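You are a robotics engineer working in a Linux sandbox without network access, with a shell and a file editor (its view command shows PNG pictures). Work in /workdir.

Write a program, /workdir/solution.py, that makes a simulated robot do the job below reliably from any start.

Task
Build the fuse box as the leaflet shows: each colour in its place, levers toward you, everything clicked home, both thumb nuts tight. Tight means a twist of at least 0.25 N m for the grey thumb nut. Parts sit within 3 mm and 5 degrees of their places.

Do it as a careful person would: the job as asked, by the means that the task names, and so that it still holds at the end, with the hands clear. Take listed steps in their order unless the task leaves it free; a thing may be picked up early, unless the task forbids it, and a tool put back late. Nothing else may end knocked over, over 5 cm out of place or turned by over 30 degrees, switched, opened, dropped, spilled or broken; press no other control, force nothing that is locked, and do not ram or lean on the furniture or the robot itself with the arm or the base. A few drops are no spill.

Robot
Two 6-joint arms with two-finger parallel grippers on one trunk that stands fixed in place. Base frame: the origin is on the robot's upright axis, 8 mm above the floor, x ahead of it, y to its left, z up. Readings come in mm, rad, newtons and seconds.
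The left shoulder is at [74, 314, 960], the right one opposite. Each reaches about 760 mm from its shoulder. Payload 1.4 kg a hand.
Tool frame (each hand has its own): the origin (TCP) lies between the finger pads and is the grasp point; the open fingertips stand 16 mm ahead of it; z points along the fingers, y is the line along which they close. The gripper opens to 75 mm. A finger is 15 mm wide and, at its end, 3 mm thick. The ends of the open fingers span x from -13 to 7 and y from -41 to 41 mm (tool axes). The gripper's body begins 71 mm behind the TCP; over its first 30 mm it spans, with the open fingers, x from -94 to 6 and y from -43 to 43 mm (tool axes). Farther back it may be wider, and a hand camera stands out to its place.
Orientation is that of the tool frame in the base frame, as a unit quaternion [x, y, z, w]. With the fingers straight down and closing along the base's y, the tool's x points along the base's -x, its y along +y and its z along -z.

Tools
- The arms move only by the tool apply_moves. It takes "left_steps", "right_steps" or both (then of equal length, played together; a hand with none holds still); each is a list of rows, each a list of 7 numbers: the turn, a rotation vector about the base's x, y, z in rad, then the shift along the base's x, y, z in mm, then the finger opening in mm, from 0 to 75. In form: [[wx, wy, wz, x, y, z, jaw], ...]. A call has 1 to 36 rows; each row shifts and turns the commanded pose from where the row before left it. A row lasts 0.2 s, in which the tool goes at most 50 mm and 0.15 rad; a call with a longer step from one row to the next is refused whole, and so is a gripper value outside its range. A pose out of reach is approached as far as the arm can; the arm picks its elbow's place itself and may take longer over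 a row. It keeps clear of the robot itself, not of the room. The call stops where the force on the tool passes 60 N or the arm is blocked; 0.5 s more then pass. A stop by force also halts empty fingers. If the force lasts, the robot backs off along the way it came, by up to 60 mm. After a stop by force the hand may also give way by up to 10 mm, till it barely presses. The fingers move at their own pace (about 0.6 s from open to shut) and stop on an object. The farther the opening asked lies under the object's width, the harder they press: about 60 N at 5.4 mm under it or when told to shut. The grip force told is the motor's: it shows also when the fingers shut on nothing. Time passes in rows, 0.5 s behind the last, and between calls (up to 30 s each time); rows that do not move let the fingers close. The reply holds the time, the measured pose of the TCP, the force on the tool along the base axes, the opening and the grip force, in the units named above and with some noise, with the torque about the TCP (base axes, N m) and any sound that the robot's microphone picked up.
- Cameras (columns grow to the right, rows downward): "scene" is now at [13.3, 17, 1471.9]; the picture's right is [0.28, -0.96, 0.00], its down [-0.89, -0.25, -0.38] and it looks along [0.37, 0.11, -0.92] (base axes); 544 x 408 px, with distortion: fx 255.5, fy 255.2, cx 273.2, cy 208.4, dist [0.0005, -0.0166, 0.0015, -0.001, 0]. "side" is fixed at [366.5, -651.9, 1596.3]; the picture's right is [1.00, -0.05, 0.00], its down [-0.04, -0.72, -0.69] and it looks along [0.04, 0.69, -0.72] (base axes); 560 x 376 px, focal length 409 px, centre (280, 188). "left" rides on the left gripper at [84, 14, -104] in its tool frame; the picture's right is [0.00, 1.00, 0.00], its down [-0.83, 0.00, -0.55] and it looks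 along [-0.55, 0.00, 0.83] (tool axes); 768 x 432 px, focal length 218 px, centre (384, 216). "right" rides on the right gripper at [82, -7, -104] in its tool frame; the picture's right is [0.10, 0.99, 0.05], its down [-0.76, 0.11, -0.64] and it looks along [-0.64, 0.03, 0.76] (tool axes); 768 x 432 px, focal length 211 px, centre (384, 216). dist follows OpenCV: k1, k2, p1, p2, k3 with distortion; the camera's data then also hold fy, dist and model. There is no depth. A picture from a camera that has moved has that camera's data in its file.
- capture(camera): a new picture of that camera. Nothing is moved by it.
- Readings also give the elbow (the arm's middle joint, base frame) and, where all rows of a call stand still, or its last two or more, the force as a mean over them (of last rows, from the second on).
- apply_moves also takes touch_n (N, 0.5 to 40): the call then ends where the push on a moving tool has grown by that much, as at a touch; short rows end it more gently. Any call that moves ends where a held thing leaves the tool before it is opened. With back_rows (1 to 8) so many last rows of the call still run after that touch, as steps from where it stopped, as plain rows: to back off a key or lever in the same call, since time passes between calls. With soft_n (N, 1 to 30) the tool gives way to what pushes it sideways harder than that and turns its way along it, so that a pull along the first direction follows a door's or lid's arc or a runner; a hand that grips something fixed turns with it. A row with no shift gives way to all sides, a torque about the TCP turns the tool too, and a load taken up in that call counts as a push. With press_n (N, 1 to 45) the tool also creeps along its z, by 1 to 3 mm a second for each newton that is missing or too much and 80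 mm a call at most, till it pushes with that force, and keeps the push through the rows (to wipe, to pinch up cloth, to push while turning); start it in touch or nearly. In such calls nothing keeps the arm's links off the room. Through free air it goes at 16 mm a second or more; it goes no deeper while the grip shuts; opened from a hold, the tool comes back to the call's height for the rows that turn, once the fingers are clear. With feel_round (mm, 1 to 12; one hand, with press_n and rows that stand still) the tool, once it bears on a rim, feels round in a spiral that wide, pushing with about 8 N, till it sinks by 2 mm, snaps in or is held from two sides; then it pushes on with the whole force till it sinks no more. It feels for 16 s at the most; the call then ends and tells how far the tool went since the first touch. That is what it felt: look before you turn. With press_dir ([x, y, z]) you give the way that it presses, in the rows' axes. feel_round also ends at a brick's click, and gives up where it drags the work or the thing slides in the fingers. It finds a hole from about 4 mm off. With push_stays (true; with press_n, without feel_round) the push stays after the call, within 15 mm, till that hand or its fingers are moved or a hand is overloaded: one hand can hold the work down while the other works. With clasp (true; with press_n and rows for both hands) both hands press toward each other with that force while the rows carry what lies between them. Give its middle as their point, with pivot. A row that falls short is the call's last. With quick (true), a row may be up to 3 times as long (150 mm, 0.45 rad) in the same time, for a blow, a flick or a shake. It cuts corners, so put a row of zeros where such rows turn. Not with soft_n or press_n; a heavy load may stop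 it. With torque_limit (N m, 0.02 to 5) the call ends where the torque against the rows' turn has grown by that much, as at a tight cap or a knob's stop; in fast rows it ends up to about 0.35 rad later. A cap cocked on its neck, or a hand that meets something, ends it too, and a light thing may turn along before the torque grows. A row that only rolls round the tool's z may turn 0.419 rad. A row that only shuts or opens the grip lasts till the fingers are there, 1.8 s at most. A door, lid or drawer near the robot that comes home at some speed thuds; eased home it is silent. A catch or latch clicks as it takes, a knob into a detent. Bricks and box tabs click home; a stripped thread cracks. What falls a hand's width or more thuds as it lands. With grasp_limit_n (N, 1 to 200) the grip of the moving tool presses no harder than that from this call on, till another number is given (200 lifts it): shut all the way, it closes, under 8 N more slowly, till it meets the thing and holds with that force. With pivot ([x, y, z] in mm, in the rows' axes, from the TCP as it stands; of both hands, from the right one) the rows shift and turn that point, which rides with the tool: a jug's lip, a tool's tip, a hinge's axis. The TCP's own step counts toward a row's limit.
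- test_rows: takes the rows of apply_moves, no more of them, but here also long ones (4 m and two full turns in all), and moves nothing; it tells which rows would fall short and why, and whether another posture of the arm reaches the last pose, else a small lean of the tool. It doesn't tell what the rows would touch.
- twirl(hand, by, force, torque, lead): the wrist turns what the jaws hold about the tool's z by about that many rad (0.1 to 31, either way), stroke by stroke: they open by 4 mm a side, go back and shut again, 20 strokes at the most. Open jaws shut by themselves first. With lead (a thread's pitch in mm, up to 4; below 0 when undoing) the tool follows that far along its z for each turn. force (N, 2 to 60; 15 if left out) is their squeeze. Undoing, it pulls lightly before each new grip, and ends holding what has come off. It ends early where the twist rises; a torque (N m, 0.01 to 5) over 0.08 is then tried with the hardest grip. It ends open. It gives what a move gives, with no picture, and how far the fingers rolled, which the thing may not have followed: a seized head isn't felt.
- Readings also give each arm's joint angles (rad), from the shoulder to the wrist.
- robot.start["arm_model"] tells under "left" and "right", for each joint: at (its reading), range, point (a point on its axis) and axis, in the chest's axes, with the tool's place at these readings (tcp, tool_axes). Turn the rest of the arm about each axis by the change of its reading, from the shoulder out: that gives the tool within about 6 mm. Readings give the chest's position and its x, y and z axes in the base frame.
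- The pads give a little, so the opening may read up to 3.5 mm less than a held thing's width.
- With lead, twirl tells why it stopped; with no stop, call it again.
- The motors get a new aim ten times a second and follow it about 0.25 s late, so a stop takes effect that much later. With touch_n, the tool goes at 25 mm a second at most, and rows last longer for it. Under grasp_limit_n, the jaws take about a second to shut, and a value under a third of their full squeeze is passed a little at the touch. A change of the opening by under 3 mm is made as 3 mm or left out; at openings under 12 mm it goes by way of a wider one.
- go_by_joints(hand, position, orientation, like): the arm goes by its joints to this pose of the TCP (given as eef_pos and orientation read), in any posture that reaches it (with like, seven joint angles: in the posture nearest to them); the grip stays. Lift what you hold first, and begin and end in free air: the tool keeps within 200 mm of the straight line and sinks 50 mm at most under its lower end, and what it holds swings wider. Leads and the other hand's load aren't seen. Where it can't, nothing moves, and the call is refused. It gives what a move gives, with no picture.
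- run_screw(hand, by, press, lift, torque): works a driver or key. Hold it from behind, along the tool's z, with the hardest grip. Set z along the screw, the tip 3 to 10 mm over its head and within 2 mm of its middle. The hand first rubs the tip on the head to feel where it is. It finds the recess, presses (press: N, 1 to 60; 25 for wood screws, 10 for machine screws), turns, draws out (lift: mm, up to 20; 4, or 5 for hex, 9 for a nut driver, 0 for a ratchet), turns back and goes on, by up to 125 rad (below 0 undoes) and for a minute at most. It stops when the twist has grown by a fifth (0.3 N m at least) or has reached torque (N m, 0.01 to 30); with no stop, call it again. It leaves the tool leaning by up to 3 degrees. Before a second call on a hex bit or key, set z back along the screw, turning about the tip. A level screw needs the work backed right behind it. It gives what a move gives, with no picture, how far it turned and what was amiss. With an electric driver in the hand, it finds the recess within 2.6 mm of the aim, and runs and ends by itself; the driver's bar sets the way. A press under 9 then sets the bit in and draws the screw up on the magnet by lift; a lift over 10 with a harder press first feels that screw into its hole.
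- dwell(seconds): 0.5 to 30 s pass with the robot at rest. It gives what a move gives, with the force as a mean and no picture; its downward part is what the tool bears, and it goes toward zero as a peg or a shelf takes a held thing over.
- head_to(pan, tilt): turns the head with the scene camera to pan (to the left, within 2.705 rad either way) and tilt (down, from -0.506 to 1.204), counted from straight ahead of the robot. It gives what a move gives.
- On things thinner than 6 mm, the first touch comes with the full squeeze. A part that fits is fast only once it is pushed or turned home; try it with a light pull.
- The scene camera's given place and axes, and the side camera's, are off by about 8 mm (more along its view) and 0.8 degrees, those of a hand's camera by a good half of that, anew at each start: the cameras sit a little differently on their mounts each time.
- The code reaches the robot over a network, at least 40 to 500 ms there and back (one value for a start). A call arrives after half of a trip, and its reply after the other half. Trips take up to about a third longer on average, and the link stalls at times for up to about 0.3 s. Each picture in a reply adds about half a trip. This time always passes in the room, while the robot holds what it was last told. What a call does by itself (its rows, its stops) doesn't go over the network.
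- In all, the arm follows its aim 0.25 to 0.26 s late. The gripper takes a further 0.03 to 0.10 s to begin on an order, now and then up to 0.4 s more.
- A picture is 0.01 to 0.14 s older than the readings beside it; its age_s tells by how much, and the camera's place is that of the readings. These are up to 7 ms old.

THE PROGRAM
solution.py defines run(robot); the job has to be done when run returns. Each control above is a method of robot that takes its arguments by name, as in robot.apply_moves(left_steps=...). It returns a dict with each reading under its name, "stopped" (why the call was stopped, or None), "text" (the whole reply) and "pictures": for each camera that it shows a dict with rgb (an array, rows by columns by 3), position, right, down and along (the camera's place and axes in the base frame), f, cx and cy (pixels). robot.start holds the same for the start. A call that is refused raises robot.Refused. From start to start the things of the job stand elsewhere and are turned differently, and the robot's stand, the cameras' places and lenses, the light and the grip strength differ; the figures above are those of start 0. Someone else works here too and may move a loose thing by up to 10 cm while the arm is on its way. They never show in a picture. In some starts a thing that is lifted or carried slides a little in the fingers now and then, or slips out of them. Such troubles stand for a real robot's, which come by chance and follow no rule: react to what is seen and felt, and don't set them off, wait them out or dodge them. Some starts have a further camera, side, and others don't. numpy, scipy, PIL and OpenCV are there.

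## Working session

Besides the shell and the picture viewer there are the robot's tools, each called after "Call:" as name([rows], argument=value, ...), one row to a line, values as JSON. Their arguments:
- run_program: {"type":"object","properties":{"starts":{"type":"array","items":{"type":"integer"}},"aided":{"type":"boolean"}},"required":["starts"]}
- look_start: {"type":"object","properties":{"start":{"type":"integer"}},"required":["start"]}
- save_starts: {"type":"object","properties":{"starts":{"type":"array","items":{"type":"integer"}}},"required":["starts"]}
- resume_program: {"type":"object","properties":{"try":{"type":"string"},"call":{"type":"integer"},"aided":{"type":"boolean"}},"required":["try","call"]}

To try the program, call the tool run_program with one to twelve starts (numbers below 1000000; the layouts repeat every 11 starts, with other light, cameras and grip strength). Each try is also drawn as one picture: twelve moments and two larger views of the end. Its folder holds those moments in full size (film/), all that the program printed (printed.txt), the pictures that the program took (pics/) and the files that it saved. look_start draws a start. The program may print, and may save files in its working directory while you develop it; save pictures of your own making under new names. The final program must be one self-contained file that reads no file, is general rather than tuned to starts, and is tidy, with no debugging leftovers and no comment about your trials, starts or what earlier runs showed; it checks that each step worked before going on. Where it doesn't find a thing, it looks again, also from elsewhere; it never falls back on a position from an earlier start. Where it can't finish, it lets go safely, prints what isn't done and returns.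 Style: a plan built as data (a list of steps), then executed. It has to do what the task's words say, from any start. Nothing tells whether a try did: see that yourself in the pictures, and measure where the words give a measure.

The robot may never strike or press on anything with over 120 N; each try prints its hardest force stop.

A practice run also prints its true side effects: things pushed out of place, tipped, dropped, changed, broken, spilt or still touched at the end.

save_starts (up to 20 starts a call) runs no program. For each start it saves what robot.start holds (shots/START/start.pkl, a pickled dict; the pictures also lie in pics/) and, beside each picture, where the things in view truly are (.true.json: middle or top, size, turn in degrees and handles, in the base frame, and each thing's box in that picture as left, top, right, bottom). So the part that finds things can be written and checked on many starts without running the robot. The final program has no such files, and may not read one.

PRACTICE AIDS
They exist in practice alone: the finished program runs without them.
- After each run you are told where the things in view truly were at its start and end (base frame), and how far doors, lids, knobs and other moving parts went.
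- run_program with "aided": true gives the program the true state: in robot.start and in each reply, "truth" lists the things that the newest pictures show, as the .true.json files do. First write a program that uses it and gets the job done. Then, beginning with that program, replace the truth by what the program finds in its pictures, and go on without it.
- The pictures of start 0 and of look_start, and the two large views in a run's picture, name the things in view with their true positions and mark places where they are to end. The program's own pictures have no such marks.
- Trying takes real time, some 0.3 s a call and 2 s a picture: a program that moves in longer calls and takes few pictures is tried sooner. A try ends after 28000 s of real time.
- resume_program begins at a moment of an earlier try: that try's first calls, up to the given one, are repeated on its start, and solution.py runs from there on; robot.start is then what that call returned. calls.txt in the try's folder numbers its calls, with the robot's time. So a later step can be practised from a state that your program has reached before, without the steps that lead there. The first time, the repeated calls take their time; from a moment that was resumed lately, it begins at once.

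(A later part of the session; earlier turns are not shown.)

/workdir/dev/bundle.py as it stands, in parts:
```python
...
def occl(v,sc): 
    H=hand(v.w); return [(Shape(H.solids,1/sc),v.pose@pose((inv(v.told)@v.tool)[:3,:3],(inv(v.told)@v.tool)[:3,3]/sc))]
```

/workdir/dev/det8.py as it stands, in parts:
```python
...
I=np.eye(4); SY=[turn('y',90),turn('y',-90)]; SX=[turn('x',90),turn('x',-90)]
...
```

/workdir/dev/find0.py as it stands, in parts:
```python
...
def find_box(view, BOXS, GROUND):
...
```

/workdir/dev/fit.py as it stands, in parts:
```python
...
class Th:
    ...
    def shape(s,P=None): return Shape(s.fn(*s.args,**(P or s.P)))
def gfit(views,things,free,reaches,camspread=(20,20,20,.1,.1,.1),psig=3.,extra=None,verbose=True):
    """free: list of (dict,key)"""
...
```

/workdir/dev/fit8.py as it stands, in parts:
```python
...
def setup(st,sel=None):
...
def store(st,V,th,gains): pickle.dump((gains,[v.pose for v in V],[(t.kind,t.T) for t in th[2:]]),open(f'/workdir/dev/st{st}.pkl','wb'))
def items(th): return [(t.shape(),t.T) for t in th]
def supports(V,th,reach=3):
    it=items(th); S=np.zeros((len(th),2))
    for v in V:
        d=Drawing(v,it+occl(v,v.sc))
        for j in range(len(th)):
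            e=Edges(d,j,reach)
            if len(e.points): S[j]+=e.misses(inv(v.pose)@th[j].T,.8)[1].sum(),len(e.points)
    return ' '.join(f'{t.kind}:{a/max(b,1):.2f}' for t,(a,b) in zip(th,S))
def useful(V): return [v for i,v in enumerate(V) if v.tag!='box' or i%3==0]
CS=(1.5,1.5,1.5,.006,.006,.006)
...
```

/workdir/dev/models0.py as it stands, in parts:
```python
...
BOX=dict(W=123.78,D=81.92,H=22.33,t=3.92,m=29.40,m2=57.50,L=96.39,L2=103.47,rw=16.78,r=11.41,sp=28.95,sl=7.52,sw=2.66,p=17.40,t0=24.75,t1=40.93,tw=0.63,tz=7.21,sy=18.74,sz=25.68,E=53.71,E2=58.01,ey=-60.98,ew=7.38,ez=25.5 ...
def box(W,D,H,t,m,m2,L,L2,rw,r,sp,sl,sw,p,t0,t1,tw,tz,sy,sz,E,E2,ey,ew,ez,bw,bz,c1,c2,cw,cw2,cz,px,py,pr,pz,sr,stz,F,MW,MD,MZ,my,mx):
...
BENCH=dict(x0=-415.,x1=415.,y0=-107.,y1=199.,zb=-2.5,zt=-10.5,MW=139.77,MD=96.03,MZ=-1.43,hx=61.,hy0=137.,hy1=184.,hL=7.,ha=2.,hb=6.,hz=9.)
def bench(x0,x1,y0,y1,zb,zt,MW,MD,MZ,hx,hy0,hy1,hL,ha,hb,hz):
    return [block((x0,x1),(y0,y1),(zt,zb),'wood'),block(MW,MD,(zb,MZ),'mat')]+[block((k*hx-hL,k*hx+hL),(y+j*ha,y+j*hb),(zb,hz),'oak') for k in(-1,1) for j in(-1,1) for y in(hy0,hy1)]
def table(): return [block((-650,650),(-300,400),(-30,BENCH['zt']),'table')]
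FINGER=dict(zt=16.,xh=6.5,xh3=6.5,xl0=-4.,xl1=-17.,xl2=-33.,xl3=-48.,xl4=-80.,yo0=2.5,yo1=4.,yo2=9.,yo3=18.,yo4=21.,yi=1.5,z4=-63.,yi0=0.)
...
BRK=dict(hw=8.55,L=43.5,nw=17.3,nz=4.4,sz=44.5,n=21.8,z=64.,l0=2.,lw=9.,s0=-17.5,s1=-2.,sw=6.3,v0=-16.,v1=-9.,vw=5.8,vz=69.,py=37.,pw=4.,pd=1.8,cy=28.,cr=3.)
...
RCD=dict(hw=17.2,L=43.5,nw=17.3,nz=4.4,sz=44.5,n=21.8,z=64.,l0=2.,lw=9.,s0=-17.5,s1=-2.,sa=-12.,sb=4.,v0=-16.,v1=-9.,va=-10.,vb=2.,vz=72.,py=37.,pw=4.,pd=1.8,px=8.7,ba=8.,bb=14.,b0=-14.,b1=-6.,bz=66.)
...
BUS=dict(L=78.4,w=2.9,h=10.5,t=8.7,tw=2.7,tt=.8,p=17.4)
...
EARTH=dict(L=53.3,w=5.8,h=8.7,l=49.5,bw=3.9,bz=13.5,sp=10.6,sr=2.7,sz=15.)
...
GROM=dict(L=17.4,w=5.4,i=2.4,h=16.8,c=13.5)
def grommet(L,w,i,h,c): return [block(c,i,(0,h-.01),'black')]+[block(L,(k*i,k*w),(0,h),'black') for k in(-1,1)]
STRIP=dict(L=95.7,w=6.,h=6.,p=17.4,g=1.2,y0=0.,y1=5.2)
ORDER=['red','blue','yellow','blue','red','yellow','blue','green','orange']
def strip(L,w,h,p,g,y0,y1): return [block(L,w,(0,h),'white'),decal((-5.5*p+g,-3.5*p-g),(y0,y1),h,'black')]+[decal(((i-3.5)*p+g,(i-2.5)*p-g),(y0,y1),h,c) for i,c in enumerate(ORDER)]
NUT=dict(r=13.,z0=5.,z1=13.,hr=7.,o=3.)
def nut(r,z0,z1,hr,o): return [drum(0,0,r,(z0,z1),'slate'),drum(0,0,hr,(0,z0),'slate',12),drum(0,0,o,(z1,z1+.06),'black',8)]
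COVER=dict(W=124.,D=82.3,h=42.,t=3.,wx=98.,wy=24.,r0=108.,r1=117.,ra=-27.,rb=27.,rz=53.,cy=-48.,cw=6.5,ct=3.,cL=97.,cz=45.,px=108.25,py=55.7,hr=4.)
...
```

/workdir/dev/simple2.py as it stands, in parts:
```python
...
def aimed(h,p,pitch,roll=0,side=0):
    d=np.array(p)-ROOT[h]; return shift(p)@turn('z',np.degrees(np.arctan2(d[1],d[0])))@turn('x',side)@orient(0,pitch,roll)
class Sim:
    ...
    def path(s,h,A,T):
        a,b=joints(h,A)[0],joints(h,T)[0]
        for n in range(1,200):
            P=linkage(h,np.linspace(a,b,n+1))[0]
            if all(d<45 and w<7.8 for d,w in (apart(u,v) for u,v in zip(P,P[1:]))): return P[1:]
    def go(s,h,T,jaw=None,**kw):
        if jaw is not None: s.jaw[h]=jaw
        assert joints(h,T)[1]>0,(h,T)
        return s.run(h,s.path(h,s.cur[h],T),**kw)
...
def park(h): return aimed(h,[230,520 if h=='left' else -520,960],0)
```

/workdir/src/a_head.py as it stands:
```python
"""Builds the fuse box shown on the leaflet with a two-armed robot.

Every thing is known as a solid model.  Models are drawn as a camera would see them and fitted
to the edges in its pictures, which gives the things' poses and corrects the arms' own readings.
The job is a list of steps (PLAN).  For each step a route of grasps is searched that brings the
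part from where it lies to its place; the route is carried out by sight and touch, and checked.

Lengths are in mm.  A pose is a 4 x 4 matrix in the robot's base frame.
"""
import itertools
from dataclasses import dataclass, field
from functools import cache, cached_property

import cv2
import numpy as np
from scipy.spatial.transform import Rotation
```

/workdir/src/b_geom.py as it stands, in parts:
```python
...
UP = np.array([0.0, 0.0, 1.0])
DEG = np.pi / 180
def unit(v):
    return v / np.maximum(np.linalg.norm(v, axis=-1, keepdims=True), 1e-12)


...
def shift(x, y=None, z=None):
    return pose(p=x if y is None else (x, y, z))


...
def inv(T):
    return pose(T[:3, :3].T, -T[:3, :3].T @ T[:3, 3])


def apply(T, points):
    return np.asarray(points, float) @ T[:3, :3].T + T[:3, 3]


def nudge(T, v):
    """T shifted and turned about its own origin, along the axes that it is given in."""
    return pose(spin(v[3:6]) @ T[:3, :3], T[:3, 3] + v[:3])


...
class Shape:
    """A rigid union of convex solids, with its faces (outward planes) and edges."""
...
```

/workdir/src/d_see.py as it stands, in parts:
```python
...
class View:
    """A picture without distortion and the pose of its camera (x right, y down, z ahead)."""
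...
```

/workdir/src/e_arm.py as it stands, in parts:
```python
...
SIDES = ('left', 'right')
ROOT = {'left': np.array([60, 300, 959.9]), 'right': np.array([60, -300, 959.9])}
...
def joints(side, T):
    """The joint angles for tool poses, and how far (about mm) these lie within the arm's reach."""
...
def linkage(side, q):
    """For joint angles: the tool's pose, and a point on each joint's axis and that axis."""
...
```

View /workdir/v/a.png

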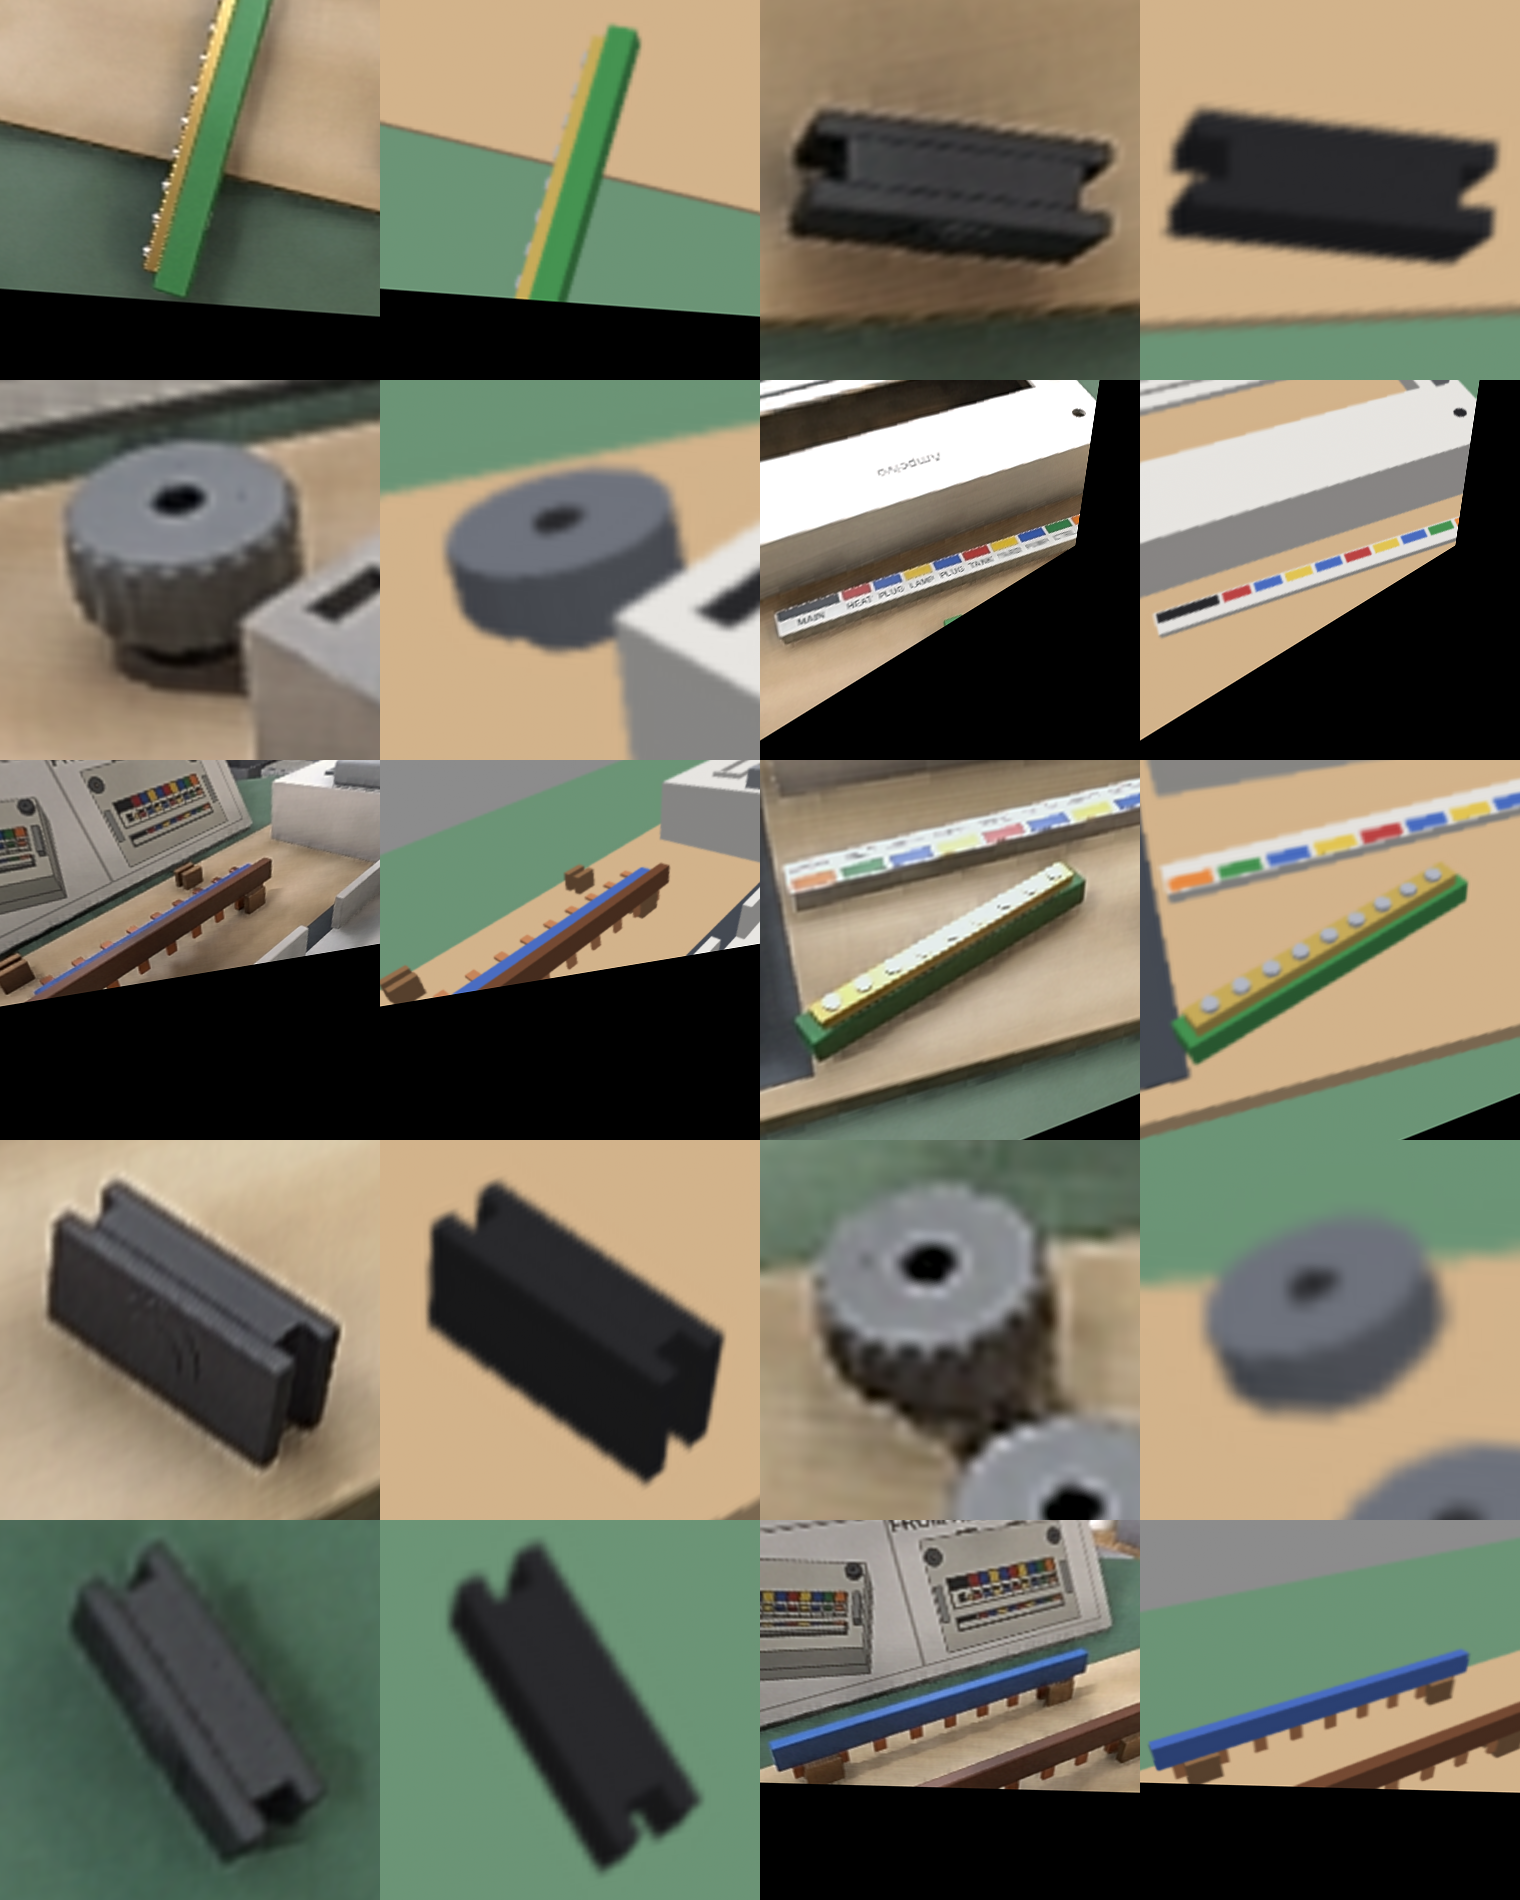

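```bash
cd /workdir && sed -i 's/NUT=dict(r=13.,z0=5.,z1=13.,hr=7.,o=3.)/NUT=dict(r=13.,z0=5.,z1=16.,hr=8.,o=3.)/; s/STRIP=dict(L=95.7,w=6.,h=6.,/STRIP=dict(L=95.7,w=6.5,h=8.,/' dev/models0.py && cat >> dev/models0.py <<'E'
import os,pickle
if os.path.exists('/workdir/dev/params.pkl'):
    for n,d in pickle.load(open('/workdir/dev/params.pkl','rb')).items(): globals()[n].update({k:v for k,v in d.items() if k in globals()[n]})
E
cat >> dev/fit8.py <<'E'
def level(t):
    sh=t.shape(); u=t.T[2,:3]; k=abs(u).argmax(); c=apply(t.T,sh.middle)
    a=t.T[:3,k]*np.sign(u[k]); T=nudge(t.T@shift(sh.middle),np.r_[0,0,0,unit(np.cross(a,UP))*np.arccos(min(a[2],1))])@shift(-sh.middle)
    on=abs(c[0])<415 and -107<c[1]<199
    T[2,3]+=BENCH['zb' if on else 'zt']-apply(T,sh.corners)[:,2].min(); t.T=T; t.spread=np.array([3,3,.05,1e-4,1e-4,.05])
def saveparams(): pickle.dump({n:globals()[n] for n in 'BOX BENCH BRK RCD BUS EARTH GROM STRIP NUT COVER FINGER'.split()},open('/workdir/dev/params.pkl','wb'))
SKIP={(3,'earth'),(1,'brownbar'),(1,'orange'),(10,'rcd'),(6,'rcd'),(10,'grommet'),(7,'bluebar')}
def multi(sts):
    D={st:setup(st) for st in sts}; U=[];TH=[]
    for st,(V,th,g) in D.items():
        u=useful(V); U+=u
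        for t in th:
            t.only=u; t.st=st
            if (st,t.kind) in SKIP: t.use=False; t.spread=None
            elif t.kind=='bench': t.T=I.copy(); t.spread=np.array([1,1,.01,1e-4,1e-4,.005])
            elif t.kind not in('box','table','bluebar','brownbar'): level(t)
        TH+=th
    return D,U,TH
E
cat > /tmp/t.py <<'E'
exec(open('/workdir/dev/fit8.py').read())
D,U,TH=multi((3,4,6,7,10))
free=[(P,k) for P in(BENCH,BRK,RCD,BUS,EARTH,GROM,STRIP,NUT,COVER) for k in P if not(P is RCD and k not in('hw','L','nw','nz','sz','n','z')) and not(P is COVER and k=='t')]
for reaches in((5,4),(3,3),(2,2)):
    t0=time.time(); gfit(U,TH,free,reaches,CS,psig=1.,extra=lambda v:occl(v,v.sc)); print(time.time()-t0,flush=True)
    for t in TH:
        if t.spread is not None and t.spread[2]==.05: level(t)
saveparams()
for st,(V,th,g) in D.items(): store(st,V,th,g); print(supports(useful(V),th))
E
OMP_NUM_THREADS=2 python /tmp/t.py | tail -7
```

```text
support 0.492 rms 0.31 x0=-414.92 x1=415.56 y0=-105.94 y1=202.22 zb=-2.79 zt=-11.06 MW=139.90 MD=96.13 MZ=-1.85 hx=60.84 hy0=133.51 hy1=183.58 hL=7.36 ha=1.89 hb=5.26 hz=7.87 hw=8.29 L=43.46 nw=17.28 nz=4.78 sz=42.59 n=21.47 z=64.07 l0=2.98 lw=7.62 s0=-16.33 s1=-2.03 sw=6.32 v0=-14.99 v1=-9.02 vw=5.41 vz=68.33 py=39.08 pw=3.82 pd=1.45 cy=28.00(±1.0) cr=3.00(±1.0) hw=16.76 L=43.59 nw=17.31(±0.3) nz=5.45 sz=43.14 n=21.64 z=64.11 L=77.72 w=2.72 h=10.49 t=7.55 tw=2.72 tt=0.62 p=17.38 L=52.95 w=5.43 h=10.74 l=48.34 bw=3.87 bz=14.93 sp=10.64 sr=2.65 sz=16.67 L=17.13 w=5.64 i=2.96 h=16.11 c=13.70 L=95.86 w=7.67 h=9.80 p=17.43 g=1.11 y0=1.26 y1=6.64 r=12.99 z0=6.32 z1=17.00 hr=7.95 o=2.58 W=124.16 D=81.82 h=42.88 wx=95.16 wy=21.26 r0=109.18 r1=119.54 ra=-38.12 rb=12.72 rz=56.98 cy=-46.56 cw=7.96 ct=2.82 cL=95.94 cz=45.72 px=108.49 py=55.46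 hr=3.94
23.505674362182617
box:0.54 table:0.01 bench:0.53 cover:0.53 grommet:0.63 grommet:0.55 earth:0.15 bluebar:0.40 brownbar:0.51 blue:0.47 blue:0.41 blue:0.48 green:0.42 red:0.40 red:0.46 yellow:0.40 yellow:0.40 orange:0.37 rcd:0.46 strip:0.39 nut:0.46 nut:0.27
box:0.55 table:0.02 bench:0.57 cover:0.53 grommet:0.52 grommet:0.65 earth:0.43 bluebar:0.48 brownbar:0.63 blue:0.41 blue:0.44 blue:0.41 green:0.42 red:0.40 red:0.43 yellow:0.41 yellow:0.39 orange:0.59 rcd:0.50 strip:0.47 nut:0.47 nut:0.44
box:0.50 table:0.01 bench:0.48 cover:0.49 grommet:0.45 grommet:0.52 earth:0.30 bluebar:0.35 brownbar:0.47 blue:0.38 blue:0.39 blue:0.37 green:0.41 red:0.38 red:0.37 yellow:0.36 yellow:0.38 orange:0.49 rcd:0.22 strip:0.45 nut:0.44 nut:0.46
box:0.53 table:0.01 bench:0.60 cover:0.56 grommet:0.64 grommet:0.66 earth:0.42 bluebar:0.39 brownbar:0.65 blue:0.40 blue:0.38 blue:0.37 green:0.36 red:0.38 red:0.41 yellow:0.38 yellow:0.42 orange:0.33 rcd:0.28 strip:0.44 nut:0.52 nut:0.55
box:0.54 table:0.01 bench:0.57 cover:0.54 grommet:0.54 grommet:0.65 earth:0.35 bluebar:0.45 brownbar:0.56 blue:0.37 blue:0.38 blue:0.35 green:0.42 red:0.45 red:0.31 yellow:0.40 yellow:0.43 orange:0.38 rcd:0.17 strip:0.45 nut:0.46 nut:0.51
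```

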